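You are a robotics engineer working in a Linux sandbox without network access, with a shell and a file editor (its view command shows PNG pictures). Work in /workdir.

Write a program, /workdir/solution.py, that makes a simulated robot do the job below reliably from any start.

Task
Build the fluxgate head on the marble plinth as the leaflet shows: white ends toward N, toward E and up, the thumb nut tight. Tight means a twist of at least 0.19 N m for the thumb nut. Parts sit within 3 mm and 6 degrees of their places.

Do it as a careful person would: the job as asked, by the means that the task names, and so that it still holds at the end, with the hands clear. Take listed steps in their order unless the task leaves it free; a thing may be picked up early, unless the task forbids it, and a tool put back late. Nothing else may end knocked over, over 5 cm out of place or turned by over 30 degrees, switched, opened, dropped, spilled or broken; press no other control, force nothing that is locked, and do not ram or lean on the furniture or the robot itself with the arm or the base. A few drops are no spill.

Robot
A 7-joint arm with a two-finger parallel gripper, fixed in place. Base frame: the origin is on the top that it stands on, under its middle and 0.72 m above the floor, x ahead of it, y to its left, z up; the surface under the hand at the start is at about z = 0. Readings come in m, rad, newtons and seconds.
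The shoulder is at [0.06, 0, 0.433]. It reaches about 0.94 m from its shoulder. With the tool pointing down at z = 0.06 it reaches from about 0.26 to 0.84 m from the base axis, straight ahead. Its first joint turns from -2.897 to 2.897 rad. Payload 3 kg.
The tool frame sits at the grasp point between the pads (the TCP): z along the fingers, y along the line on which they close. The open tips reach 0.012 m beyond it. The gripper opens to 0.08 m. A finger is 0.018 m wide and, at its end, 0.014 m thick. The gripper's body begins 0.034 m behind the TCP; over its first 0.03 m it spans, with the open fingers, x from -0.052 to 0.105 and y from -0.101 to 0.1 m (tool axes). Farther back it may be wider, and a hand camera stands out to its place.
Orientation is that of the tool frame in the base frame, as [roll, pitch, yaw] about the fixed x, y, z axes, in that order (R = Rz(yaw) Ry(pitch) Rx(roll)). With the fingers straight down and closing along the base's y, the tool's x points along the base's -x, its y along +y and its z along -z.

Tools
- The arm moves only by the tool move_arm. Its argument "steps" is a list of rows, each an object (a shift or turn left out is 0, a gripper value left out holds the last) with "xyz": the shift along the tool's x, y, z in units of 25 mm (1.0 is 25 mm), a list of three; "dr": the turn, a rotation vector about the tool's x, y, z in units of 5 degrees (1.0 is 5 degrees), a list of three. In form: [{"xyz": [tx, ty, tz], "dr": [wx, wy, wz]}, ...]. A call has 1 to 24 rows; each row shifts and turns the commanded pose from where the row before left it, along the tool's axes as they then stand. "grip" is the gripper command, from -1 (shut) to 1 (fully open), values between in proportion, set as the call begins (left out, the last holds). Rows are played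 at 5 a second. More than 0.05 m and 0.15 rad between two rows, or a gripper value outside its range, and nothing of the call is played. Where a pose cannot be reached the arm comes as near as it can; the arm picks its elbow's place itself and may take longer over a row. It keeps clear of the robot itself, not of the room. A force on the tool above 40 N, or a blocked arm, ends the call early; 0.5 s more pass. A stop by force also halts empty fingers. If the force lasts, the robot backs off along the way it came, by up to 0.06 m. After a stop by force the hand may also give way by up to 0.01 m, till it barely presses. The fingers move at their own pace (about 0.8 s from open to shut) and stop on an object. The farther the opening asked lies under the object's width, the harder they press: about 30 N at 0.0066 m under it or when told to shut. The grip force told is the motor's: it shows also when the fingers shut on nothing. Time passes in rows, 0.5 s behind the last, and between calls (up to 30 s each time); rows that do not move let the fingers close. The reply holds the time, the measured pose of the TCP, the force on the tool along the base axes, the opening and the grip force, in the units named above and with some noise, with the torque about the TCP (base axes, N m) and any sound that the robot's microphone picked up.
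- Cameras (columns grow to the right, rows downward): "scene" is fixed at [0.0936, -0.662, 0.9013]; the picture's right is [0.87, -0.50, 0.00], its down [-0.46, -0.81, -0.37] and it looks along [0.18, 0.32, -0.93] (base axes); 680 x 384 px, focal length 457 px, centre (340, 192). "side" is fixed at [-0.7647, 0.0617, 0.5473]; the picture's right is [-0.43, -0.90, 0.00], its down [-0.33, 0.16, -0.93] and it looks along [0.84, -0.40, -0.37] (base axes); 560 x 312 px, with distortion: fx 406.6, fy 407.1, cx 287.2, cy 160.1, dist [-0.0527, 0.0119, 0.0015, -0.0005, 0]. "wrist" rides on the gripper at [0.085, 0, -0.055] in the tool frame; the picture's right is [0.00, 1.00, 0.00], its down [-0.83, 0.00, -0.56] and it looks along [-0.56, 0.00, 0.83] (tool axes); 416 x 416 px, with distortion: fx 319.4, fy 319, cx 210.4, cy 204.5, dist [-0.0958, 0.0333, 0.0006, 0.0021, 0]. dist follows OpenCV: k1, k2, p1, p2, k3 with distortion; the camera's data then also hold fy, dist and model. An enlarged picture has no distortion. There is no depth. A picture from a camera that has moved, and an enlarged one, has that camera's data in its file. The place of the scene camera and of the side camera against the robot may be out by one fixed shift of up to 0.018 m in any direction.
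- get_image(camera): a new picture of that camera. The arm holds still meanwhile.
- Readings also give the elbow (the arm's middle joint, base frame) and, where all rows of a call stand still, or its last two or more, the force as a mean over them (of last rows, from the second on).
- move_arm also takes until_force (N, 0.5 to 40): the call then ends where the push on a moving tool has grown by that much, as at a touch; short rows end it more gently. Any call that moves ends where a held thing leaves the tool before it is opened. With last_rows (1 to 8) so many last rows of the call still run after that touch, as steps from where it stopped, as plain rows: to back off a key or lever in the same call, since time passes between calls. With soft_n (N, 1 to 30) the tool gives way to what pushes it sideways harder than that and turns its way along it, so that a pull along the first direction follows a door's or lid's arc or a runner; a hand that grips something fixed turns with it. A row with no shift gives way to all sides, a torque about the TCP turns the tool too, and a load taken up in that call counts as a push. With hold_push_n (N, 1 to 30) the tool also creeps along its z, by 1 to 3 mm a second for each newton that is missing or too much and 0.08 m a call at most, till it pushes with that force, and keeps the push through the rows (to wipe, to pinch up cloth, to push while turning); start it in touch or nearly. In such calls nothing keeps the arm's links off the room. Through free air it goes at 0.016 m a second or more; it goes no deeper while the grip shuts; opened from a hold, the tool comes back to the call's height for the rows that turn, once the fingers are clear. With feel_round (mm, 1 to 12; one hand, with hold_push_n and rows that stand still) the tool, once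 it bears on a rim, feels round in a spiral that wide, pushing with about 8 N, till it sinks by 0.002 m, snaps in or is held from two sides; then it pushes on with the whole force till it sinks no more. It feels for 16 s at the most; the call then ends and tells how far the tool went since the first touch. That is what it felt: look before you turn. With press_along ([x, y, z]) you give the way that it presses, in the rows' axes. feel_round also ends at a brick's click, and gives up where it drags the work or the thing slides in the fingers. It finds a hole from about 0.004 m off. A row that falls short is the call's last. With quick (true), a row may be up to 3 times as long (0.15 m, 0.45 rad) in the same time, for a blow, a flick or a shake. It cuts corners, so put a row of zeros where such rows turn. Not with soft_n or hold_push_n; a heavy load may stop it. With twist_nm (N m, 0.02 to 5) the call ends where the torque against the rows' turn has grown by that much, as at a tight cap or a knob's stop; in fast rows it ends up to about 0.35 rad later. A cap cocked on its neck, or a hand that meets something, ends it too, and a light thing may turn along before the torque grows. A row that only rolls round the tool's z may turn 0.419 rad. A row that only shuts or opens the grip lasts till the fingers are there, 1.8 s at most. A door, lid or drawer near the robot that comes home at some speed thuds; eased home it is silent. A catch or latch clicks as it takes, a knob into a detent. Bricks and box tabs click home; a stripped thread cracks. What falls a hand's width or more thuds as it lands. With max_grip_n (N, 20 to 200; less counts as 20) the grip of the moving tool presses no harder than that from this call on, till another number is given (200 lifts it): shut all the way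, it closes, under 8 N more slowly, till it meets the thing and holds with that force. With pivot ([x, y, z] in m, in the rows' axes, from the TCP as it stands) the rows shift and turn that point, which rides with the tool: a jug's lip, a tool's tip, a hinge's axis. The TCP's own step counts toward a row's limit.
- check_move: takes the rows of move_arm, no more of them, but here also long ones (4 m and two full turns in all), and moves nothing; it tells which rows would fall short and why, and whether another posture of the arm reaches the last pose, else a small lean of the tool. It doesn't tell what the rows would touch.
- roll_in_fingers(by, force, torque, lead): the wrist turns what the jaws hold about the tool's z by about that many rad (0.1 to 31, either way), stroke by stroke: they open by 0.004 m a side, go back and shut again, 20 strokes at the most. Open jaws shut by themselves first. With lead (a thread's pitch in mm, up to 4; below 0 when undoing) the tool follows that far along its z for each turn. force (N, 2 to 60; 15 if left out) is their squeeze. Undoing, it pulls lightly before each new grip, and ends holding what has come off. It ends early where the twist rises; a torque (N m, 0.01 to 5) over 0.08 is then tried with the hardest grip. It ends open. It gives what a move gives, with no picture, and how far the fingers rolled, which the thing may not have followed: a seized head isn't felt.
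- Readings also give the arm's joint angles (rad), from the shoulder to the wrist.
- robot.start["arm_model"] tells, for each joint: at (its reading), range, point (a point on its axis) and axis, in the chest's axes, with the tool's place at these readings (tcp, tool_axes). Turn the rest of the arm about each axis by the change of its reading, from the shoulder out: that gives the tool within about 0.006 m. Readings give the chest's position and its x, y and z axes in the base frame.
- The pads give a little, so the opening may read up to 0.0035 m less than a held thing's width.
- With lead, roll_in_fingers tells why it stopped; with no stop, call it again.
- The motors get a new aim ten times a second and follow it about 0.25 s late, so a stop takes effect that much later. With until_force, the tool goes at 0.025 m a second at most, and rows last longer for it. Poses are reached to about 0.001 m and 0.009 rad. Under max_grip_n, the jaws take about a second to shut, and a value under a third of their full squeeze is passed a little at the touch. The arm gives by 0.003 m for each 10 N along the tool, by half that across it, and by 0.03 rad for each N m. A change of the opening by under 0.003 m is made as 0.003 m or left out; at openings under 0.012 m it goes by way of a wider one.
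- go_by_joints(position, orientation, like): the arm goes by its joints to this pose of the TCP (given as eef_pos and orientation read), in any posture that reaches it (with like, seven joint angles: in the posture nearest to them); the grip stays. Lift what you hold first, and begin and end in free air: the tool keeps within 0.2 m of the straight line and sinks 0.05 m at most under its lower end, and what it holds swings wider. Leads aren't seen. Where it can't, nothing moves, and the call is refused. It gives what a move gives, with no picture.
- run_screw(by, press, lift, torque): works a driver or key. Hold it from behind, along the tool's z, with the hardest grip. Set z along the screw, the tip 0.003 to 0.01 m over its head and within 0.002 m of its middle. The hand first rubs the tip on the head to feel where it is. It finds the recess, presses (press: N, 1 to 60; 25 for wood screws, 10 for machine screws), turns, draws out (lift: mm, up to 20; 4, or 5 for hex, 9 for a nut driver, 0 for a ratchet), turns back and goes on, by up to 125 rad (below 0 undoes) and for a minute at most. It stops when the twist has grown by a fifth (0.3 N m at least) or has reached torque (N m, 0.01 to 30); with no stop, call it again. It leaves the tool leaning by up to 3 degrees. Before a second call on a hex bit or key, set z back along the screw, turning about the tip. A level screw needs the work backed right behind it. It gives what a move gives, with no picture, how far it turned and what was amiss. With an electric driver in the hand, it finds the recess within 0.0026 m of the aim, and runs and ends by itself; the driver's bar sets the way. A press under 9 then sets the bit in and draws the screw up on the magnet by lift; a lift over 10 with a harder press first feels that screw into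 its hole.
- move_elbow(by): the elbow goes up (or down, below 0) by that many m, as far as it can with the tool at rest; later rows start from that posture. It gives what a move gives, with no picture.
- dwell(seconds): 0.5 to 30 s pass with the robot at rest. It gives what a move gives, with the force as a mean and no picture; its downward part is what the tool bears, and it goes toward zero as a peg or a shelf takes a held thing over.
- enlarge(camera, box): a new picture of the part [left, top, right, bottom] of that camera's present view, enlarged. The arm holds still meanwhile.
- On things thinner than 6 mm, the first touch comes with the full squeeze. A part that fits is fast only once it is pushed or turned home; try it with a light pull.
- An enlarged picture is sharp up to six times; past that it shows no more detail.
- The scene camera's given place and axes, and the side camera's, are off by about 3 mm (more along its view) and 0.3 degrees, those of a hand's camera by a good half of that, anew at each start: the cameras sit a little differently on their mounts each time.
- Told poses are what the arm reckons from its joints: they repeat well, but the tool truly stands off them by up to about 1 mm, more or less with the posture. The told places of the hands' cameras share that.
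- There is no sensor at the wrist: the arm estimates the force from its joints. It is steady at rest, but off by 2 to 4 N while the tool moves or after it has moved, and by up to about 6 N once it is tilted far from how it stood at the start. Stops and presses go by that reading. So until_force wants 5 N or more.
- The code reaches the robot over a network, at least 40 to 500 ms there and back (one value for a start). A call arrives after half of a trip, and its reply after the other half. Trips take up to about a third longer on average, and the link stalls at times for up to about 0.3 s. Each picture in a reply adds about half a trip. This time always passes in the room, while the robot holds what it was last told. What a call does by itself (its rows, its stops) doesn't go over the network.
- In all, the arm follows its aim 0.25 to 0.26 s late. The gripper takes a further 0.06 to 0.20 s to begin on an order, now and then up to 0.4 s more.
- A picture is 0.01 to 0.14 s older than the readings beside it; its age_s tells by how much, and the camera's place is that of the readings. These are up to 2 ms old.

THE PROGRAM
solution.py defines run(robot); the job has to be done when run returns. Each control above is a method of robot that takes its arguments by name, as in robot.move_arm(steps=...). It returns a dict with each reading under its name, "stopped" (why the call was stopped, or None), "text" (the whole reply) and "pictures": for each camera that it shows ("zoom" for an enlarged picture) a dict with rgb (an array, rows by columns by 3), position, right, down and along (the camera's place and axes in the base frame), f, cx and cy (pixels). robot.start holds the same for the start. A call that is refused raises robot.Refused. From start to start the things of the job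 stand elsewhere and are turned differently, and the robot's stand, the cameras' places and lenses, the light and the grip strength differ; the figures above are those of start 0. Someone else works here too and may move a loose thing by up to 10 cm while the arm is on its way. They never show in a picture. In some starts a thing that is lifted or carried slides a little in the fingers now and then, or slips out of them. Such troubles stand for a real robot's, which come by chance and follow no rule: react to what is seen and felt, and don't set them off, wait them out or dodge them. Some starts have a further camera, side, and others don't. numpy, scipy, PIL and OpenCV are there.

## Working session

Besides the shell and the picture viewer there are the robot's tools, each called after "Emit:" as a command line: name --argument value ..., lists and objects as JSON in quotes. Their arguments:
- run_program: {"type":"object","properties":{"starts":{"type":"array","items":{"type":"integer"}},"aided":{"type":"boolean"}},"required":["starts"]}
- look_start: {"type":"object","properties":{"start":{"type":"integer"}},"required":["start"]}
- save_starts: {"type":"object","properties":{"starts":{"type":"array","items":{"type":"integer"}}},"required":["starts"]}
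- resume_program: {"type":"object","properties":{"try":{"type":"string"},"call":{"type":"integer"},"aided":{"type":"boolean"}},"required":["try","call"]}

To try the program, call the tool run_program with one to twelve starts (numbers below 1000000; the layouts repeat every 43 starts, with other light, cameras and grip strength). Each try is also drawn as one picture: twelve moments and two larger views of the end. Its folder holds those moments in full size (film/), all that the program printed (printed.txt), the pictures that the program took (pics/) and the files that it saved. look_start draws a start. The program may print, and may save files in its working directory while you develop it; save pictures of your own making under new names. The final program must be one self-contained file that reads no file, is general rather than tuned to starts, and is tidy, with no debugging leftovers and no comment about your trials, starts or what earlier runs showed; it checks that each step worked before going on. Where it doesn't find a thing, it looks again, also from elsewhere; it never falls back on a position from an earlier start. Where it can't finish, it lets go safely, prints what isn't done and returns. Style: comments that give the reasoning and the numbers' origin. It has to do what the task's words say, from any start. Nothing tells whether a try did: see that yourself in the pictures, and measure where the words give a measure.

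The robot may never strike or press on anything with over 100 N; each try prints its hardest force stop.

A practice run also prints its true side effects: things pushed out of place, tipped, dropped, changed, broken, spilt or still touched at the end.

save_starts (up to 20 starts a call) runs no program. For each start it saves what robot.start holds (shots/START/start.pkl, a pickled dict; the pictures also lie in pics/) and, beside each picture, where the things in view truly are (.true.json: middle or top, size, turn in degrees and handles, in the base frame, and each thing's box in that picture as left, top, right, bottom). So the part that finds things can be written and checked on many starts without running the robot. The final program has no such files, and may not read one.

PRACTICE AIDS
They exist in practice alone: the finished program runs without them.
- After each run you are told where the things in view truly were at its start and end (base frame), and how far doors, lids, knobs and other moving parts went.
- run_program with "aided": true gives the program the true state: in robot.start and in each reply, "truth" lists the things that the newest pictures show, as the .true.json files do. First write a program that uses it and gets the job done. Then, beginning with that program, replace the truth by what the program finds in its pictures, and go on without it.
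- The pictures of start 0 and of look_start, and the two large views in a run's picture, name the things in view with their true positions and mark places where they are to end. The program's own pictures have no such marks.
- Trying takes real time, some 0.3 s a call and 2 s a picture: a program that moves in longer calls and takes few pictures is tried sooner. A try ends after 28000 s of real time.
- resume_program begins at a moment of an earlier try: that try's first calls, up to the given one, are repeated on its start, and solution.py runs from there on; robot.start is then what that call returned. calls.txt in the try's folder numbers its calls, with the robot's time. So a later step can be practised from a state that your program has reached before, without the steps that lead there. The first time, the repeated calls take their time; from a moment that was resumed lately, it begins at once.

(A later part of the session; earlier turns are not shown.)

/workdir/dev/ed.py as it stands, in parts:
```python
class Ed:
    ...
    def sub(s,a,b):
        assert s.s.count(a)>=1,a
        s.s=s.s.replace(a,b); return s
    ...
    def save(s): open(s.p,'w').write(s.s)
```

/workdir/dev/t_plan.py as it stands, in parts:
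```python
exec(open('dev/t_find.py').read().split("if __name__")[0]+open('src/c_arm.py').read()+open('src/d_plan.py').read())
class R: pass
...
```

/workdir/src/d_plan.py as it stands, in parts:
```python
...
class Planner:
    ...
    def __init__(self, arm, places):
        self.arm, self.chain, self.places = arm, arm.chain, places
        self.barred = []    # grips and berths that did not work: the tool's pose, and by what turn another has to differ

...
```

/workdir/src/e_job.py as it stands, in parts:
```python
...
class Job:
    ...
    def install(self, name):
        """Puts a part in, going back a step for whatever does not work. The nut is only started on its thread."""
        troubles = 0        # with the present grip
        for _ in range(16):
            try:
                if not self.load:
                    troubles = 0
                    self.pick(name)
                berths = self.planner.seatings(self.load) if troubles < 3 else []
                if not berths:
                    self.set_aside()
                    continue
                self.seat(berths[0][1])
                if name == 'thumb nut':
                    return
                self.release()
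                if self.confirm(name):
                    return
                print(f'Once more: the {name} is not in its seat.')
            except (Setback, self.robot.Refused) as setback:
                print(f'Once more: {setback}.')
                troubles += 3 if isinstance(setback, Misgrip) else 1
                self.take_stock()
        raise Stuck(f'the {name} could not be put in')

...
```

Emit:
run_program --starts '[298,330,341,344,345,346,347,348,349,350,351,352]'

```text
start 298: the program ran to its end; ended at 1066 s after 522 calls; force stops 0; side effects: none; picture: runs/059_start298/film.png
truly, at the start (base frame, m): marble plinth middle [0.341, -0.407, 0.05], turned -40.0 degrees; fluxgate sensor middle [0.229, -0.512, 0.008], turned -176.0 degrees; fluxgate sensor middle [0.382, -0.289, 0.008], turned 153.0 degrees; fluxgate sensor middle [0.47, -0.321, 0.043], turned -39.0 degrees; clamp strap middle [0.413, -0.594, 0.019], turned 15.0 degrees; thumb nut middle [0.578, -0.272, 0.007], turned -139.0 degrees; leaflet middle [0.428, -0.058, 0.133], turned -43.0 degrees; sensor block middle [0.47, -0.321, 0.01], turned -39.0 degrees
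truly, at the end (base frame, m): marble plinth middle [0.341, -0.406, 0.05], turned -41.0 degrees; fluxgate sensor middle [0.341, -0.406, 0.052], turned 49.0 degrees; fluxgate sensor middle [0.341, -0.407, 0.069], turned -41.0 degrees; fluxgate sensor middle [0.388, -0.403, 0.082], turned -51.0 degrees; clamp strap middle [0.343, -0.407, 0.082], turned 4.0 degrees; thumb nut middle [0.293, -0.41, 0.093], turned -13.0 degrees; sensor block middle [0.47, -0.321, 0.01], turned -39.0 degrees; strap rest middle [0.411, -0.595, 0.007], turned 15.0 degrees; leaflet middle [0.428, -0.058, 0.133], turned -43.0 degrees
set_aside ===   real 468s
Once more: the hand did not get through: stopped in row 5: the held thing left the tool; the commanded pose is now the m
examine === thumb nut True real 552s
set_aside ===   real 627s
Once more: the hand did not get through: stopped in row 4: the held thing left the tool; the commanded pose is now the m
examine === thumb nut True real 708s
Once more: the hand did not get through: stopped in row 1: the held thing left the tool; the commanded pose is now the m
examine === thumb nut True real 771s
Once more: the hand did not get through: stopped in row 5: the held thing left the tool; the commanded pose is now the m
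examine === thumb nut True real 838s
Once more: the hand did not get through: stopped in row 5: the held thing left the tool; the commanded pose is now the m
examine === thumb nut True real 904s
examine === thumb nut True real 1007s
set_aside ===   real 1007s
examine === thumb nut True real 1117s
set_aside ===   real 1117s
Once more: the hand did not get through: stopped in row 1: the held thing left the tool; the commanded pose is now the m
examine === thumb nut True real 1203s
The head is built and the thumb nut is tight.
real 1722s
elbow gap 0.170 at (262.6, [-0.56, 0.96, 0.04, 1.63, 0.21, 0.93, -2.79])

start 330: the program ran to its end; ended at 732 s after 314 calls; force stops 0; side effects: none; picture: runs/059_start330/film.png
truly, at the start (base frame, m): marble plinth middle [0.311, -0.426, 0.05], turned 162.0 degrees; fluxgate sensor middle [0.231, -0.261, 0.008], turned 120.0 degrees; fluxgate sensor middle [0.528, -0.327, 0.008], turned 154.0 degrees; fluxgate sensor middle [0.517, -0.395, 0.043], turned -25.0 degrees; clamp strap middle [0.518, -0.557, 0.019], turned 67.0 degrees; thumb nut middle [0.48, -0.462, 0.007], turned -96.0 degrees; leaflet middle [0.579, -0.152, 0.133], turned -32.0 degrees; sensor block middle [0.517, -0.395, 0.01], turned -25.0 degrees
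truly, at the end (base frame, m): marble plinth middle [0.311, -0.425, 0.05], turned 163.0 degrees; fluxgate sensor middle [0.311, -0.425, 0.052], turned -107.0 degrees; fluxgate sensor middle [0.311, -0.425, 0.069], turned 163.0 degrees; fluxgate sensor middle [0.268, -0.448, 0.082], turned -44.0 degrees; clamp strap middle [0.309, -0.426, 0.082], turned -152.0 degrees; thumb nut middle [0.354, -0.403, 0.093], turned -112.0 degrees; sensor block middle [0.517, -0.395, 0.01], turned -25.0 degrees; strap rest middle [0.517, -0.558, 0.007], turned 67.0 degrees; leaflet middle [0.579, -0.152, 0.133], turned -32.0 degrees
Once more: the clamp strap has slid in the fingers, or the plinth has shifted.
Once more: the hand did not get through: stopped in row 5: the held thing left the tool; the commanded pose is now the m
examine === thumb nut True real 481s
Once more: the hand did not get through: stopped in row 1: the held thing left the tool; the commanded pose is now the m
examine === thumb nut True real 569s
set_aside ===   real 664s
The head is built and the thumb nut is tight.
real 1269s
elbow gap 0.125 at (494.3, [-0.23, 0.67, -0.59, 2.27, 0.92, 0.45, 2.07])

start 341: the program ran to its end; ended at 632 s after 278 calls; force stops 0; side effects: none; picture: runs/059_start341/film.png
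truly, at the start (base frame, m): marble plinth middle [0.341, -0.407, 0.05], turned -40.0 degrees; fluxgate sensor middle [0.229, -0.512, 0.008], turned -176.0 degrees; fluxgate sensor middle [0.382, -0.289, 0.008], turned 153.0 degrees; fluxgate sensor middle [0.47, -0.321, 0.043], turned -39.0 degrees; clamp strap middle [0.413, -0.594, 0.019], turned 15.0 degrees; thumb nut middle [0.578, -0.272, 0.007], turned -139.0 degrees; leaflet middle [0.428, -0.058, 0.133], turned -43.0 degrees; sensor block middle [0.47, -0.321, 0.01], turned -39.0 degrees
truly, at the end (base frame, m): marble plinth middle [0.34, -0.407, 0.05], turned -41.0 degrees; fluxgate sensor middle [0.34, -0.407, 0.052], turned 49.0 degrees; fluxgate sensor middle [0.34, -0.406, 0.069], turned -41.0 degrees; fluxgate sensor middle [0.388, -0.403, 0.082], turned -50.0 degrees; clamp strap middle [0.342, -0.407, 0.082], turned 4.0 degrees; thumb nut middle [0.292, -0.41, 0.093], turned 83.0 degrees; sensor block middle [0.47, -0.321, 0.01], turned -39.0 degrees; strap rest middle [0.411, -0.594, 0.007], turned 15.0 degrees; leaflet middle [0.428, -0.058, 0.133], turned -43.0 degrees
set_aside ===   real 483s
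The head is built and the thumb nut is tight.
real 1159s
elbow gap 0.170 at (278.1, [-0.56, 0.96, 0.04, 1.63, 0.22, 0.92, -2.8])

start 344: the program ran to its end; ended at 810 s after 372 calls; force stops 0; side effects: none; picture: runs/059_start344/film.png
truly, at the start (base frame, m): marble plinth middle [0.201, -0.457, 0.05], turned -46.0 degrees; fluxgate sensor middle [0.073, -0.234, 0.008], turned 84.0 degrees; fluxgate sensor middle [0.283, -0.294, 0.008], turned 44.0 degrees; fluxgate sensor middle [0.381, -0.425, 0.043], turned -34.0 degrees; clamp strap middle [0.404, -0.504, 0.019], turned 27.0 degrees; thumb nut middle [0.163, -0.201, 0.007], turned 93.0 degrees; leaflet middle [0.496, -0.236, 0.133], turned -66.0 degrees; sensor block middle [0.381, -0.425, 0.01], turned -34.0 degrees
truly, at the end (base frame, m): marble plinth middle [0.201, -0.457, 0.05], turned -46.0 degrees; fluxgate sensor middle [0.201, -0.457, 0.052], turned 44.0 degrees; fluxgate sensor middle [0.201, -0.457, 0.069], turned -47.0 degrees; fluxgate sensor middle [0.249, -0.459, 0.082], turned -50.0 degrees; clamp strap middle [0.202, -0.457, 0.082], turned -1.0 degrees; thumb nut middle [0.153, -0.456, 0.093], turned 129.0 degrees; sensor block middle [0.381, -0.425, 0.01], turned -34.0 degrees; strap rest middle [0.402, -0.505, 0.007], turned 27.0 degrees; leaflet middle [0.496, -0.236, 0.133], turned -66.0 degrees
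Once more: the thumb nut has moved.
examine === thumb nut True real 447s
set_aside ===   real 525s
Once more: the thumb nut does not sit square in the fingers.
examine === thumb nut True real 637s
Once more: the hand did not get through: stopped in row 3: the held thing left the tool; the commanded pose is now the m
examine === thumb nut True real 737s
set_aside ===   real 818s
The head is built and the thumb nut is tight.
real 1354s
elbow gap 0.087 at (444.4, [-0.09, 0.97, -0.61, 2.34, 1.65, 0.4, 0.21])

start 345: the program ran to its end; ended at 521 s after 244 calls; force stops 0; side effects: none; picture: runs/059_start345/film.png
truly, at the start (base frame, m): marble plinth middle [0.643, 0.069, 0.05], turned -176.0 degrees; fluxgate sensor middle [0.602, 0.222, 0.008], turned -54.0 degrees; fluxgate sensor middle [0.503, 0.055, 0.008], turned -103.0 degrees; fluxgate sensor middle [0.682, 0.271, 0.043], turned 3.0 degrees; clamp strap middle [0.793, 0.248, 0.019], turned 56.0 degrees; thumb nut middle [0.807, 0.12, 0.007], turned -94.0 degrees
truly, at the end (base frame, m): marble plinth middle [0.642, 0.07, 0.05], turned -175.0 degrees; fluxgate sensor middle [0.643, 0.069, 0.052], turned -86.0 degrees; fluxgate sensor middle [0.643, 0.069, 0.069], turned -175.0 degrees; fluxgate sensor middle [0.612, 0.033, 0.082], turned -23.0 degrees; clamp strap middle [0.642, 0.068, 0.082], turned -130.0 degrees; thumb nut middle [0.673, 0.106, 0.093], turned -98.0 degrees; sensor block middle [0.682, 0.271, 0.01], turned 3.0 degrees; strap rest middle [0.791, 0.246, 0.007], turned 56.0 degrees; leaflet middle [0.651, 0.465, 0.133], turned 3.0 degrees
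Once more: the red sensor has moved.
examine === red sensor True real 149s
The head is built and the thumb nut is tight.
real 920s
elbow gap 0.324 at (107.8, [0.49, 0.91, 0.0, 1.92, -0.03, 0.31, -1.69])

start 346: the program ran to its end; ended at 669 s after 255 calls; force stops 0; side effects: none; picture: runs/059_start346/film.png
truly, at the start (base frame, m): marble plinth middle [0.215, -0.353, 0.05], turned -123.0 degrees; fluxgate sensor middle [0.034, -0.207, 0.008], turned -33.0 degrees; fluxgate sensor middle [0.116, -0.442, 0.008], turned 153.0 degrees; fluxgate sensor middle [0.374, -0.436, 0.043], turned -36.0 degrees; clamp strap middle [0.464, -0.459, 0.019], turned 29.0 degrees; thumb nut middle [0.4, -0.316, 0.007], turned -133.0 degrees; sensor block middle [0.374, -0.436, 0.01], turned -36.0 degrees; strap rest middle [0.462, -0.46, 0.007], turned 29.0 degrees
truly, at the end (base frame, m): marble plinth middle [0.215, -0.352, 0.05], turned -123.0 degrees; fluxgate sensor middle [0.216, -0.353, 0.052], turned -33.0 degrees; fluxgate sensor middle [0.215, -0.352, 0.069], turned -123.0 degrees; fluxgate sensor middle [0.225, -0.4, 0.082], turned -40.0 degrees; clamp strap middle [0.217, -0.354, 0.082], turned -78.0 degrees; thumb nut middle [0.205, -0.305, 0.093], turned -173.0 degrees; sensor block middle [0.374, -0.436, 0.01], turned -36.0 degrees; leaflet middle [0.376, -0.114, 0.133], turned -44.0 degrees; strap rest middle [0.462, -0.46, 0.007], turned 29.0 degrees
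Once more: the hand did not get through: stopped in row 1: the held thing left the tool; the commanded pose is now the m
examine === thumb nut True real 555s
The head is built and the thumb nut is tight.
real 1163s
elbow gap 0.002 at (354.8, [0.24, 0.57, -0.81, 2.35, 0.86, 0.54, 1.57])

start 347: the program ran to its end; ended at 661 s after 280 calls; force stops 0; side effects: none; picture: runs/059_start347/film.png
truly, at the start (base frame, m): marble plinth middle [0.585, -0.056, 0.05], turned -18.0 degrees; fluxgate sensor middle [0.498, 0.152, 0.008], turned 52.0 degrees; fluxgate sensor middle [0.339, 0.109, 0.008], turned -60.0 degrees; fluxgate sensor middle [0.768, 0.179, 0.043], turned -6.0 degrees; clamp strap middle [0.894, 0.077, 0.019], turned 108.0 degrees; thumb nut middle [0.632, 0.126, 0.007], turned 68.0 degrees
truly, at the end (base frame, m): marble plinth middle [0.584, -0.056, 0.05], turned -18.0 degrees; fluxgate sensor middle [0.584, -0.055, 0.052], turned 72.0 degrees; fluxgate sensor middle [0.584, -0.056, 0.069], turned -18.0 degrees; fluxgate sensor middle [0.627, -0.034, 0.082], turned -23.0 degrees; clamp strap middle [0.586, -0.055, 0.082], turned 27.0 degrees; thumb nut middle [0.541, -0.077, 0.093], turned 38.0 degrees; sensor block middle [0.768, 0.179, 0.01], turned -6.0 degrees; strap rest middle [0.893, 0.074, 0.007], turned 112.0 degrees
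Once more: the red sensor has moved.
examine === red sensor True real 121s
Once more: the red sensor has slid in the fingers, or the plinth has shifted.
set_aside ===   real 478s
The head is built and the thumb nut is tight.
real 1120s
elbow gap 0.309 at (174.8, [0.59, 0.76, -0.1, 2.77, 0.09, -0.39, -1.66])

start 348: the program ran to its end; ended at 588 s after 226 calls; force stops 0; side effects: none; picture: runs/059_start348/film.png
truly, at the start (base frame, m): marble plinth middle [0.284, -0.299, 0.05], turned 137.0 degrees; fluxgate sensor middle [0.213, -0.122, 0.008], turned -168.0 degrees; fluxgate sensor middle [0.093, -0.215, 0.008], turned 101.0 degrees; fluxgate sensor middle [0.382, -0.388, 0.043], turned -75.0 degrees; clamp strap middle [0.496, -0.26, 0.019], turned 64.0 degrees; thumb nut middle [0.301, -0.137, 0.007], turned -94.0 degrees; sensor block middle [0.383, -0.388, 0.01], turned -75.0 degrees
truly, at the end (base frame, m): marble plinth middle [0.284, -0.299, 0.05], turned 137.0 degrees; fluxgate sensor middle [0.284, -0.299, 0.052], turned -133.0 degrees; fluxgate sensor middle [0.284, -0.299, 0.069], turned 137.0 degrees; fluxgate sensor middle [0.236, -0.301, 0.082], turned -88.0 degrees; clamp strap middle [0.283, -0.3, 0.082], turned -178.0 degrees; thumb nut middle [0.333, -0.297, 0.093], turned 151.0 degrees; sensor block middle [0.383, -0.388, 0.01], turned -75.0 degrees; strap rest middle [0.495, -0.262, 0.007], turned 64.0 degrees; leaflet middle [0.475, -0.009, 0.133], turned -36.0 degrees
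The head is built and the thumb nut is tight.
real 1035s
elbow gap 0.205 at (422.7, [-0.26, 0.48, -0.39, 2.56, 0.95, 0.23, 1.44])

start 349: the program ran to its end; ended at 569 s after 247 calls; force stops 0; side effects: none; picture: runs/059_start349/film.png
truly, at the start (base frame, m): marble plinth middle [0.438, 0.507, 0.05], turned 151.0 degrees; fluxgate sensor middle [0.264, 0.394, 0.008], turned 142.0 degrees; fluxgate sensor middle [0.139, 0.475, 0.008], turned 166.0 degrees; fluxgate sensor middle [0.269, 0.567, 0.043], turned 39.0 degrees; clamp strap middle [0.414, 0.739, 0.019], turned 111.0 degrees; thumb nut middle [0.293, 0.465, 0.007], turned 0.0 degrees; leaflet middle [0.032, 0.634, 0.133], turned 35.0 degrees; sensor block middle [0.269, 0.567, 0.01], turned 39.0 degrees
truly, at the end (base frame, m): marble plinth middle [0.438, 0.506, 0.05], turned 150.0 degrees; fluxgate sensor middle [0.438, 0.507, 0.052], turned -120.0 degrees; fluxgate sensor middle [0.438, 0.506, 0.069], turned 150.0 degrees; fluxgate sensor middle [0.391, 0.494, 0.082], turned 25.0 degrees; clamp strap middle [0.437, 0.506, 0.082], turned -165.0 degrees; thumb nut middle [0.484, 0.519, 0.093], turned -27.0 degrees; sensor block middle [0.269, 0.567, 0.01], turned 39.0 degrees; strap rest middle [0.414, 0.738, 0.007], turned 111.0 degrees
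Once more: the hand did not get through: stopped in row 1: the held thing left the tool; the commanded pose is now the m
examine === clamp strap True real 362s
The head is built and the thumb nut is tight.
real 1015s
elbow gap 0.358 at (108.5, [1.4, 0.79, 0.0, 2.28, -0.01, 0.08, -1.49])

start 350: the program ran to its end; ended at 559 s after 263 calls; force stops 0; side effects: none; picture: runs/059_start350/film.png
truly, at the start (base frame, m): marble plinth middle [0.467, -0.044, 0.05], turned 1.0 degrees; fluxgate sensor middle [0.33, -0.184, 0.008], turned 151.0 degrees; fluxgate sensor middle [0.275, -0.03, 0.008], turned 43.0 degrees; fluxgate sensor middle [0.603, 0.097, 0.043], turned 7.0 degrees; clamp strap middle [0.659, -0.161, 0.019], turned 67.0 degrees; thumb nut middle [0.586, 0.029, 0.007], turned -36.0 degrees; leaflet middle [0.486, 0.246, 0.133], turned -1.0 degrees; sensor block middle [0.603, 0.097, 0.01], turned 7.0 degrees
truly, at the end (base frame, m): marble plinth middle [0.467, -0.045, 0.05], turned 1.0 degrees; fluxgate sensor middle [0.467, -0.045, 0.052], turned 91.0 degrees; fluxgate sensor middle [0.467, -0.044, 0.069], turned 1.0 degrees; fluxgate sensor middle [0.5, -0.01, 0.082], turned -4.0 degrees; clamp strap middle [0.468, -0.043, 0.082], turned 46.0 degrees; thumb nut middle [0.433, -0.079, 0.093], turned -60.0 degrees; strap rest middle [0.658, -0.163, 0.007], turned 67.0 degrees; sensor block middle [0.603, 0.096, 0.01], turned 7.0 degrees; leaflet middle [0.486, 0.246, 0.133], turned -1.0 degrees
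Once more: the red sensor did not go in.
Once more: the red sensor has slid in the fingers, or the plinth has shifted.
Once more: the hand did not get through: stopped in row 2: the held thing left the tool; the commanded pose is now the m
examine === blue sensor True real 311s
The head is built and the thumb nut is tight.
real 1011s
elbow gap 0.217 at (191.0, [0.29, 0.45, -0.03, 2.18, 0.02, 0.51, 1.81])

start 351: the program ran to its end; ended at 580 s after 240 calls; force stops 0; side effects: none; picture: runs/059_start351/film.png
truly, at the start (base frame, m): marble plinth middle [0.349, -0.37, 0.05], turned -177.0 degrees; fluxgate sensor middle [0.3, -0.211, 0.008], turned 174.0 degrees; fluxgate sensor middle [0.192, -0.349, 0.008], turned -150.0 degrees; fluxgate sensor middle [0.54, -0.217, 0.043], turned 1.0 degrees; clamp strap middle [0.638, -0.267, 0.019], turned 100.0 degrees; thumb nut middle [0.229, -0.141, 0.007], turned -179.0 degrees; sensor block middle [0.54, -0.217, 0.01], turned 1.0 degrees; strap rest middle [0.638, -0.269, 0.007], turned 100.0 degrees; leaflet middle [0.408, 0.028, 0.133], turned -16.0 degrees
truly, at the end (base frame, m): marble plinth middle [0.349, -0.37, 0.05], turned -177.0 degrees; fluxgate sensor middle [0.349, -0.37, 0.052], turned -86.0 degrees; fluxgate sensor middle [0.349, -0.37, 0.069], turned -177.0 degrees; fluxgate sensor middle [0.317, -0.406, 0.082], turned -26.0 degrees; clamp strap middle [0.348, -0.372, 0.082], turned -132.0 degrees; thumb nut middle [0.381, -0.334, 0.093], turned 82.0 degrees; sensor block middle [0.54, -0.217, 0.01], turned 1.0 degrees; strap rest middle [0.638, -0.269, 0.007], turned 100.0 degrees; leaflet middle [0.408, 0.028, 0.133], turned -16.0 degrees
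set_aside ===   real 469s
The head is built and the thumb nut is tight.
real 1038s
elbow gap 0.134 at (32.6, [-2.24, -0.25, -0.07, 2.6, -0.03, 0.79, 0.02])

start 352: the program ran to its end; ended at 627 s after 252 calls; force stops 0; side effects: none; picture: runs/059_start352/film.png
truly, at the start (base frame, m): marble plinth middle [0.204, 0.352, 0.05], turned -81.0 degrees; fluxgate sensor middle [0.336, 0.156, 0.008], turned -10.0 degrees; fluxgate sensor middle [0.287, 0.107, 0.008], turned -22.0 degrees; fluxgate sensor middle [0.296, 0.499, 0.043], turned 89.0 degrees; clamp strap middle [0.36, 0.565, 0.019], turned 163.0 degrees; thumb nut middle [0.251, 0.577, 0.007], turned 90.0 degrees; leaflet middle [-0.012, 0.536, 0.133], turned 68.0 degrees; sensor block middle [0.296, 0.499, 0.01], turned 89.0 degrees; strap rest middle [0.362, 0.564, 0.007], turned 163.0 degrees
truly, at the end (base frame, m): marble plinth middle [0.204, 0.352, 0.05], turned -80.0 degrees; fluxgate sensor middle [0.204, 0.352, 0.052], turned 10.0 degrees; fluxgate sensor middle [0.204, 0.353, 0.069], turned -80.0 degrees; fluxgate sensor middle [0.243, 0.325, 0.082], turned 84.0 degrees; clamp strap middle [0.205, 0.352, 0.082], turned -35.0 degrees; thumb nut middle [0.164, 0.38, 0.093], turned 89.0 degrees; leaflet middle [-0.012, 0.536, 0.133], turned 68.0 degrees; sensor block middle [0.296, 0.499, 0.01], turned 89.0 degrees; strap rest middle [0.362, 0.564, 0.007], turned 163.0 degrees
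Once more: the arm did not get there: the held thing left the tool; the commanded pose is now the measured one.
examine === green sensor True real 239s
The head is built and the thumb nut is tight.
real 1027s
elbow gap 0.214 at (562.4, [1.61, 0.44, -0.17, 2.63, 0.62, 0.1, 1.64])
```

```bash
cd /workdir && grep -v '^      q' runs/059_start298/trace.txt | sed -n '/install === clamp/,/install === thumb/p' | grep -E '^(choose|match|open_to 0.000|sight_load|set_aside|Once|examine)|left the tool' | grep -v '^Once\|^!!' | cut -c1-135 | uniq | head -80
```

```text
choose thumb nut cost 1.6 [577.6, -273.9, 17.6] yaw -60.0 tilt 24.0 x 0 o 0.04
match thumb nut [577.9, -271.5, 0.1] yaw -0.5 tilt 0.0
choose thumb nut cost 1.6 [577.9, -271.5, 17.7] yaw -60.0 tilt 24.0 x 0 o 0.04
match thumb nut [577.8, -270.8, 0.2] yaw -1.3 tilt 0.0
open_to 0.000 f=27.6 t=261.1 [577.5, -270.0, 17.1] yaw -59.9 tilt 23.7 F=[1.2, 1.5, -1.0] w=0.0246 
sight_load held [6.85, -0.07, 15.56] x [-0.924, 0.012, 0.383] z [-0.383, -0.001, -0.924]
set_aside ===   real 468s
choose thumb nut cost 0.0 [408.7, -247.3, 15.1] yaw -150.0 tilt 0.0 x -0 o 0.04
match thumb nut [407.1, -247.9, 0.1] yaw 16.7 tilt 0.2
choose thumb nut cost 0.0 [407.2, -247.9, 15.1] yaw -150.0 tilt 0.0 x -0 o 0.04
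match thumb nut [407.2, -247.6, 0.2] yaw 15.8 tilt 0.2
open_to 0.000 f=28.5 t=315.3 [406.7, -248.1, 15.1] yaw -150.3 tilt 0.4 F=[3.5, 2.3, -0.6] w=0.0251 
play err [-0.3, 0.6, -1.4] t=318.2 [407.0, -247.1, 88.7] yaw -150.3 tilt 0.2 F=[2.1, 1.1, -1.1] w=0.0 stopped in row 5: the held thing 
match thumb nut [371.8, -170.7, 0.3] yaw 5.0 tilt 0.2
examine === thumb nut True real 552s
choose thumb nut cost 1.6 [371.8, -170.7, 18.0] yaw -135.0 tilt 24.0 x 0 o 0.04
match thumb nut [372.0, -170.1, 0.0] yaw 0.4 tilt 0.0
open_to 0.000 f=28.5 t=361.5 [372.0, -169.6, 17.2] yaw -135.1 tilt 23.9 F=[1.1, 1.8, -0.3] w=0.0251 
sight_load held [4.97, -0.22, 16.6] x [-0.934, 0.011, 0.357] z [-0.357, -0.002, -0.934]
set_aside ===   real 627s
choose thumb nut cost 0.0 [407.0, -248.0, 15.0] yaw -150.0 tilt 0.0 x -0 o 0.04
match thumb nut [404.7, -248.6, 0.0] yaw -0.5 tilt 0.0
choose thumb nut cost 0.0 [404.7, -248.6, 15.0] yaw -150.0 tilt 0.0 x -0 o 0.04
match thumb nut [404.8, -248.6, 0.1] yaw -1.6 tilt 0.0
open_to 0.000 f=27.9 t=413.9 [404.9, -248.6, 15.3] yaw -149.9 tilt 0.1 F=[1.7, 2.2, -0.1] w=0.0248 
play err [-0.1, 0.2, -19.6] t=416.5 [404.7, -248.4, 70.4] yaw -150.4 tilt 0.1 F=[1.1, -0.6, -0.9] w=0.0 stopped in row 4: the held thin
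match thumb nut [388.3, -213.8, 13.2] yaw 179.8 tilt 2.6
examine === thumb nut True real 708s
choose thumb nut cost 36.2 [388.1, -214.1, 15.5] yaw 30.0 tilt 45.0 x 0 o 0.04
match thumb nut [388.4, -213.6, 13.0] yaw 0.8 tilt 0.0
open_to 0.000 f=27.7 t=468.9 [387.4, -213.4, 15.9] yaw 30.1 tilt 45.2 F=[-2.8, 2.4, 3.4] w=0.0245 
play err [0.4, -0.3, -1.1] t=470.3 [388.6, -214.3, 34.4] yaw 30.3 tilt 45.1 F=[0.5, 1.8, -0.6] w=0.0 stopped in row 1: the held thing l
match thumb nut [396.5, -209.8, 13.3] yaw -178.3 tilt 2.4
examine === thumb nut True real 771s
choose thumb nut cost 36.4 [396.2, -209.6, 15.6] yaw 30.0 tilt 45.0 x 0 o 0.04
match thumb nut [396.5, -209.5, 13.3] yaw -177.6 tilt 2.4
open_to 0.000 f=28.5 t=519.4 [395.7, -208.9, 15.9] yaw 29.8 tilt 44.9 F=[1.5, 1.5, -0.6] w=0.0246 
play err [2.6, 1.2, -3.0] t=522.2 [365.1, -227.6, 71.5] yaw 30.2 tilt 45.0 F=[1.1, 0.7, -1.2] w=0.0 stopped in row 5: the held thing le
match thumb nut [379.7, -223.7, 13.2] yaw 177.8 tilt 4.0
examine === thumb nut True real 838s
choose thumb nut cost 37.8 [379.1, -223.6, 15.4] yaw 30.0 tilt 35.0 x 1 o 0.04
match thumb nut [379.0, -223.6, 12.9] yaw 0.9 tilt 0.0
open_to 0.000 f=28.2 t=574.2 [378.4, -223.2, 16.1] yaw 29.7 tilt 34.9 F=[1.2, 1.1, 1.2] w=0.0245 
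play err [-0.1, 0.7, 0.4] t=577.1 [351.0, -238.7, 80.9] yaw 30.0 tilt 34.8 F=[2.3, 0.5, -1.0] w=0.0 stopped in row 5: the held thing le
match thumb nut [359.3, -232.7, 13.6] yaw 176.1 tilt 4.2
examine === thumb nut True real 904s
choose thumb nut cost 37.6 [359.7, -233.2, 15.7] yaw 105.0 tilt 35.0 x -1 o 0.04
match thumb nut [359.7, -232.9, 13.0] yaw -3.5 tilt 0.0
open_to 0.000 f=28.3 t=628.0 [359.7, -234.0, 16.1] yaw 105.3 tilt 35.2 F=[-1.4, 1.4, 3.8] w=0.0253 
sight_load held [-0.2, -0.24, 3.3] x [-0.808, -0.059, -0.587] z [-0.589, 0.024, 0.808]
match thumb nut [236.3, -449.5, 13.9] yaw 178.0 tilt 3.6
examine === thumb nut True real 1007s
set_aside ===   real 1007s
choose thumb nut cost 36.4 [235.8, -449.3, 16.0] yaw 45.0 tilt 45.0 x 1 o 0.04
match thumb nut [236.5, -449.1, 12.9] yaw 2.4 tilt 0.0
choose thumb nut cost 36.8 [236.5, -449.1, 15.8] yaw 45.0 tilt 45.0 x 0 o 0.04
match thumb nut [236.0, -449.1, 13.0] yaw 1.5 tilt 0.0
open_to 0.000 f=28.0 t=699.0 [235.5, -449.0, 16.1] yaw 44.6 tilt 45.1 F=[0.3, -1.0, 0.8] w=0.0245 
sight_load held [-3.45, 0.13, 3.78] x [-0.694, 0.052, -0.718] z [-0.719, 0.003, 0.695]
match thumb nut [206.5, -453.3, 1.1] yaw 6.8 tilt 7.1
examine === thumb nut True real 1117s
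set_aside ===   real 1117s
choose thumb nut cost 0.4 [207.4, -453.8, 17.0] yaw 180.0 tilt 6.0 x -1 o 0.04
match thumb nut [208.0, -453.7, 0.0] yaw 1.2 tilt 0.0
choose thumb nut cost 0.0 [208.0, -453.7, 15.0] yaw -150.0 tilt 0.0 x -0 o 0.04
match thumb nut [207.9, -453.5, 0.1] yaw -1.2 tilt 0.0
open_to 0.000 f=28.5 t=783.7 [208.2, -453.5, 15.0] yaw -149.7 tilt 0.0 F=[1.2, 1.5, -0.4] w=0.025 
play err [0.4, -0.2, -53.9] t=785.6 [208.3, -453.7, 36.1] yaw -150.2 tilt 0.1 F=[0.4, -1.0, -1.4] w=0.0 stopped in row 1: the held thin
match thumb nut [208.2, -453.2, 1.4] yaw 0.5 tilt 1.6
examine === thumb nut True real 1203s
choose thumb nut cost 0.0 [208.1, -453.0, 16.4] yaw -150.0 tilt 0.0 x 0 o 0.04
match thumb nut [207.6, -453.5, 1.3] yaw 0.3 tilt 1.6
open_to 0.000 f=28.3 t=833.9 [206.9, -453.2, 16.7] yaw -149.6 tilt 0.2 F=[1.6, 1.5, -0.5] w=0.0248 
sight_load held [-0.84, -0.13, 15.84] x [-0.999, 0.033, -0.006] z [0.006, 0.017, -1.0]
sight_load held [-1.15, 0.0, 16.14] x [-0.999, 0.034, 0.006] z [-0.005, 0.008, -1.0]
sight_load held [-0.56, 0.08, 15.7] x [-0.999, 0.034, 0.002] z [-0.002, 0.005, -1.0]
```

```bash
cd /workdir && grep -n -B14 -A8 'elbowgap 0.002' runs/059_start346/trace.txt | cut -c1-170 | head -50; echo; grep -v '^      q' runs/059_start350/trace.txt | grep -B16 -A8 'Once more: the red sensor did not' | cut -c1-170
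```

```text
365-candidates thumb nut 1.00@[403, -318, 0] 0.97@[403, -315, 13] 0.82@[441, -479, 0]
366-candidates thumb nut 1.00@[402, -316, 0] 0.97@[404, -315, 13] 0.82@[440, -477, 0]
367-      q [-2.48, -0.25, -0.07, 2.61, -0.03, 0.78, 0.02] elbowgap 0.151
368-open_to 0.080 f=0.1 t=340.2 [-288.9, -233.0, 340.1] yaw 33.9 tilt 0.1 F=[1.8, -2.1, 1.6] w=0.0797 
369-      q [-1.75, 0.0, 0.1, 2.62, -0.02, 0.52, 0.02] elbowgap 0.215
370-      q [-0.72, 0.25, -0.02, 2.64, 0.0, 0.24, 0.01] elbowgap 0.148
371-swing dq 0.02 q [-0.7, 0.3, -0.0, 2.6, 0.0, 0.2, 0.0] t=345.4 [371.2, -284.8, 159.5] yaw 137.2 tilt 0.4 F=[0.3, -1.6, 0.8] w=0.0797 
372-      q [-0.72, 0.25, -0.02, 2.64, 0.0, 0.24, 0.0] elbowgap 0.148
373-no route 68
374-no route 68
375-      q [-0.72, 0.06, -0.03, 2.66, -0.0, 0.42, 0.01] elbowgap 0.149
376-play err [0.1, 0.0, 0.0] t=349.4 [370.9, -285.1, 220.0] yaw 137.1 tilt 0.4 F=[0.4, 0.1, 0.4] w=0.0797 
377-      q [0.18, 0.31, -0.8, 2.42, 0.44, 0.55, 1.86] elbowgap 0.065
378-swing dq 0.00 q [0.2, 0.3, -0.8, 2.4, 0.4, 0.5, 1.9] t=353.1 [444.5, -303.8, 219.8] yaw 17.3 tilt 0.0 F=[0.4, -0.2, 0.5] w=0.0797 
379:      q [0.24, 0.57, -0.81, 2.35, 0.86, 0.54, 1.57] elbowgap 0.002
380-swing dq 0.01 q [0.2, 0.6, -0.8, 2.4, 0.9, 0.5, 1.6] t=354.8 [444.7, -303.9, 160.2] yaw 17.5 tilt 0.2 F=[0.9, -0.9, 1.2] w=0.0797 
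381:      q [0.24, 0.57, -0.81, 2.35, 0.86, 0.54, 1.57] elbowgap 0.002
382-      q [0.4, 0.42, -1.02, 2.4, 0.66, 0.62, 1.7] elbowgap 0.024
383-play err [-0.7, 0.4, -0.1] t=358.6 [443.9, -303.4, 219.9] yaw 17.5 tilt 0.2 F=[1.6, -1.3, 0.0] w=0.0797 
384-      q [-0.2, 0.3, -0.52, 2.44, 0.33, 0.55, -0.07] elbowgap 0.101
385-      q [-0.81, 0.18, -0.02, 2.49, 0.01, 0.48, -1.85] elbowgap 0.161
386-swing dq 0.02 q [-0.8, 0.2, -0.0, 2.5, 0.0, 0.5, -1.8] t=365.6 [377.8, -352.1, 220.0] yaw -122.5 tilt 0.1 F=[1.0, -1.2, 0.8] w=0.0797 
387-      q [-0.82, 0.34, -0.02, 2.47, 0.02, 0.33, -1.86] elbowgap 0.164
388-swing dq 0.02 q [-0.8, 0.3, -0.0, 2.5, 0.0, 0.3, -1.9] t=367.0 [377.4, -351.8, 159.5] yaw -122.6 tilt 0.1 F=[-0.4, -1.8, 1.6] w=0.0797 
389-      q [-0.82, 0.34, -0.02, 2.47, 0.02, 0.33, -1.86] elbowgap 0.163

play err [0.4, -0.2, 0.0] t=61.4 [358.2, -203.2, 160.0] yaw 150.9 tilt 0.3 F=[-1.6, 1.4, -0.4] w=0.013 
swing dq 0.03 q [-0.1, 0.2, -0.0, 2.7, 0.1, 0.2, 1.4] t=64.2 [468.0, -43.0, 160.1] yaw 91.4 tilt 0.9 F=[-1.7, -0.7, -1.0] w=0.013 
swing dq 0.01 q [-0.1, 0.4, 0.0, 2.6, 0.1, 0.1, 1.3] t=65.2 [467.4, -43.4, 120.0] yaw 91.4 tilt 1.0 F=[-0.5, 2.2, 1.1] w=0.013 
   fit#10 red sensor share 0.83 [466.9, -43.7, 115.4] yaw 91.2 tilt 0.1 d [0.1, 0.3, 0.1]
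sight_load held [-0.47, -0.49, 4.96] x [1.0, 0.003, 0.016] z [0.016, 0.0, -1.0]
   fit#11 plinth share 0.72 [467.2, -44.0, 0.0] yaw 1.3 tilt 0.0 d [-0.1, 0.2, 0.0]
play err [0.7, 0.1, -0.3] t=69.3 [468.3, -43.5, 73.9] yaw 91.4 tilt 0.9 F=[0.2, 0.0, 0.5] w=0.013 
   fit#12 red sensor share 0.83 [468.1, -43.5, 69.5] yaw 91.3 tilt 0.2 d [0.3, 0.5, 0.4]
sight_load held [0.07, -0.21, 4.53] x [1.0, 0.002, 0.013] z [0.013, 0.004, -1.0]
   fit#13 plinth share 0.71 [467.4, -43.6, 0.4] yaw 1.3 tilt 0.0 d [0.2, 0.4, 0.4]
play err [-0.0, -0.6, 0.6] t=71.8 [467.6, -44.3, 70.8] yaw 91.4 tilt 0.9 F=[-0.3, 0.2, 0.6] w=0.013 
play err [-0.1, 0.4, 13.1] t=73.7 [467.5, -43.3, 66.3] yaw 91.4 tilt 0.8 F=[-0.9, -0.1, 0.7] w=0.012 stopped in row 6: the force on the tool changed by as much as was ask
feel_round t=79.5 [466.8, -43.6, 66.6] yaw 91.4 tilt 1.0 F=[-0.2, 0.9, 1.9] w=0.012 stopped in row 5: it sank and bears again, or is held from two sides; the commanded po
lower === False h 9.4
play err [-0.2, 0.2, 0.3] t=80.3 [467.4, -43.5, 70.5] yaw 91.3 tilt 0.7 F=[-1.2, 0.3, -0.4] w=0.012 
!! seat: the red sensor did not go in
Once more: the red sensor did not go in.
play err [-0.6, -0.6, 0.2] t=83.0 [466.9, -44.1, 160.2] yaw 91.3 tilt 0.6 F=[-2.1, -0.4, -1.4] w=0.012 
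swing dq 0.01 q [-0.1, 0.2, 0.0, 2.7, 0.1, 0.2, 1.4] t=83.9 [467.2, -43.5, 159.6] yaw 91.3 tilt 0.9 F=[-2.0, -0.2, -0.2] w=0.012 
swing dq 0.04 q [-0.1, 0.4, 0.0, 2.6, 0.1, 0.1, 1.4] t=84.9 [467.3, -43.7, 119.6] yaw 91.4 tilt 0.9 F=[-2.1, 0.7, -0.5] w=0.012 
   fit#14 red sensor share 0.60 [466.9, -43.9, 108.1] yaw 90.9 tilt 3.0 d [-0.1, -0.4, -7.3]
   fit#15 red sensor share 0.37 [466.2, -23.3, 123.9] yaw 91.8 tilt 10.3 d [-0.3, 1.6, 2.0]
   fit#16 red sensor share 0.51 [467.5, -34.1, 114.5] yaw 89.8 tilt 5.0 d [0.8, -2.9, -4.2]
   fit#17 red sensor share 0.52 [467.5, -34.2, 114.4] yaw 89.8 tilt 5.0 d [0.8, -3.0, -1.3]
   fit#18 red sensor share 0.55 [466.3, -37.6, 111.4] yaw 91.6 tilt 3.3 d [-0.5, -0.4, -1.1]
```

```bash
cd /workdir && python - <<'E'
import sys; sys.path.insert(0,'dev')
from ed import Ed
Ed('src/d_plan.py').sub("# grips and berths that did not work: the tool's pose, and by what turn another has to differ","# grips and berths that failed: the tool's pose, and by what turn another has to differ").save()
Ed('src/e_job.py').sub("for _ in range(16):","for _ in range(30):").save()
E
grep -v '^      q' runs/059_start344/trace.txt | sed -n '/install === clamp/,/install === thumb/p' | grep -E '^(choose|match|open_to 0.000|sight_load|set_aside|Once|examine)|left the tool' | cut -c1-135 | uniq | head -24;  grep -v '^      q' runs/059_start344/trace.txt | grep -B16 -A3 'Once more: the thumb nut does not' | cut -c1-150;  ./build.sh dev/hooks.py
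```

```text
choose thumb nut cost 0.0 [163.5, -200.4, 15.0] yaw -30.0 tilt 0.0 x 0 o 0.04
match thumb nut [162.5, -199.9, 0.1] yaw 0.9 tilt 0.0
choose thumb nut cost 0.8 [162.5, -199.9, 16.7] yaw -30.0 tilt 12.0 x -0 o 0.04
match thumb nut None
match thumb nut [179.1, -131.7, 0.0] yaw 29.5 tilt 0.0
Once more: the thumb nut has moved.
match thumb nut [178.7, -131.4, 0.6] yaw 3.8 tilt 4.6
examine === thumb nut True real 447s
choose thumb nut cost 3.0 [179.2, -131.8, 18.5] yaw 180.0 tilt 45.0 x -1 o 0.04
match thumb nut [178.9, -132.1, 0.0] yaw -0.5 tilt 0.0
open_to 0.000 f=26.3 t=314.7 [179.9, -132.9, 18.3] yaw -179.6 tilt 44.9 F=[-1.3, -2.0, -3.9] w=0.0253 
sight_load held [-12.31, 0.58, 13.34] x [-0.709, -0.161, -0.687] z [0.701, -0.049, -0.711]
set_aside ===   real 525s
choose thumb nut cost 0.0 [313.5, -393.4, 15.2] yaw 45.0 tilt 0.0 x 0 o 0.04
match thumb nut [313.6, -393.5, 0.2] yaw 69.3 tilt 0.1
choose thumb nut cost 0.0 [313.6, -393.4, 15.2] yaw 45.0 tilt 0.0 x 0 o 0.04
match thumb nut [314.0, -393.3, 0.0] yaw -3.5 tilt 0.0
open_to 0.000 f=25.7 t=379.6 [313.5, -393.8, 15.2] yaw 45.3 tilt 0.1 F=[0.1, -0.5, -1.5] w=0.0253 
Once more: the thumb nut does not sit square in the fingers.
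play err [-0.3, -0.3, -28.7] t=386.1 [314.4, -393.4, 91.4] yaw 44.9 tilt 0.4 F=[-0.9, 1.3, -0.7] w=0.0 stopped in row 1: the held thing
match thumb nut [256.4, -351.0, 0.9] yaw -5.0 tilt 4.6
examine === thumb nut True real 637s
choose thumb nut cost 0.4 [257.1, -351.0, 16.8] yaw 45.0 tilt 6.0 x -1 o 0.04
match thumb nut [257.0, -351.5, 0.1] yaw -1.8 tilt 0.0
open_to 0.000 f=25.7 t=379.6 [313.5, -393.8, 15.2] yaw 45.3 tilt 0.1 F=[0.1, -0.5, -1.5] w=0.0253 
play err [-0.0, 0.5, 0.7] t=381.0 [313.9, -392.8, 35.9] yaw 44.8 tilt 0.1 F=[0.6, 0.9, -1.2] w=0.0253 
play err [0.7, 0.4, -0.2] t=382.6 [314.6, -392.9, 90.0] yaw 44.8 tilt 0.1 F=[0.1, -0.2, -0.1] w=0.0212 
   fit#112 thumb nut share 0.00 [315.2, -392.6, 75.1] yaw -134.6 tilt 0.2 d [0.0, 0.0, 0.0]
   fit#113 thumb nut share 0.00 [315.2, -392.6, 92.1] yaw -134.6 tilt 0.2 d [0.0, 0.0, 0.0]
   fit#114 thumb nut share 0.15 [284.1, -423.4, 89.1] yaw -134.2 tilt 60.8 d [-0.4, -0.3, 1.2]
   fit#115 thumb nut share 0.09 [284.3, -423.2, 85.1] yaw -134.2 tilt 60.0 d [-0.1, -0.0, 0.2]
   fit#116 thumb nut share 0.09 [284.6, -423.1, 81.6] yaw -134.1 tilt 59.6 d [0.1, 0.1, -0.3]
   fit#117 thumb nut share 0.00 [284.5, -423.2, 78.9] yaw -134.1 tilt 59.8 d [0.0, 0.0, 0.0]
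   fit#118 thumb nut share 0.00 [284.5, -423.2, 75.9] yaw -134.1 tilt 59.8 d [0.0, 0.0, 0.0]
   fit#119 thumb nut share 0.00 [284.5, -423.2, 72.9] yaw -134.1 tilt 59.8 d [0.0, 0.0, 0.0]
   fit#120 thumb nut share 0.00 [345.5, -362.5, 71.3] yaw -134.0 tilt 60.2 d [-0.0, -0.0, 0.0]
   fit#121 thumb nut share 0.00 [343.3, -364.8, 64.1] yaw -134.4 tilt 40.2 d [0.0, -0.0, 0.0]
   fit#122 thumb nut share 0.00 [341.8, -366.2, 59.5] yaw -134.5 tilt 30.2 d [0.0, -0.0, 0.0]
   fit#123 thumb nut share 0.00 [341.3, -366.8, 62.3] yaw -134.0 tilt 60.2 d [0.0, -0.0, 0.0]
!! sight_load: the thumb nut does not sit square in the fingers
Once more: the thumb nut does not sit square in the fingers.
play err [-0.3, -0.3, -28.7] t=386.1 [314.4, -393.4, 91.4] yaw 44.9 tilt 0.4 F=[-0.9, 1.3, -0.7] w=0.0 stopped in row 1: the held thing left the tool;
play err [-0.6, 0.6, 0.2] t=387.4 [313.8, -392.8, 160.2] yaw 44.9 tilt 0.4 F=[0.1, -0.4, -0.8] w=0.0 
swing dq 0.07 q [-2.6, -0.2, -0.1, 2.6, -0.0, 0.8, 0.0] t=391.9 [-304.3, -209.9, 340.1] yaw 30.3 tilt 0.1 F=[-0.7, -0.3, -0.4] w=0.0 
```

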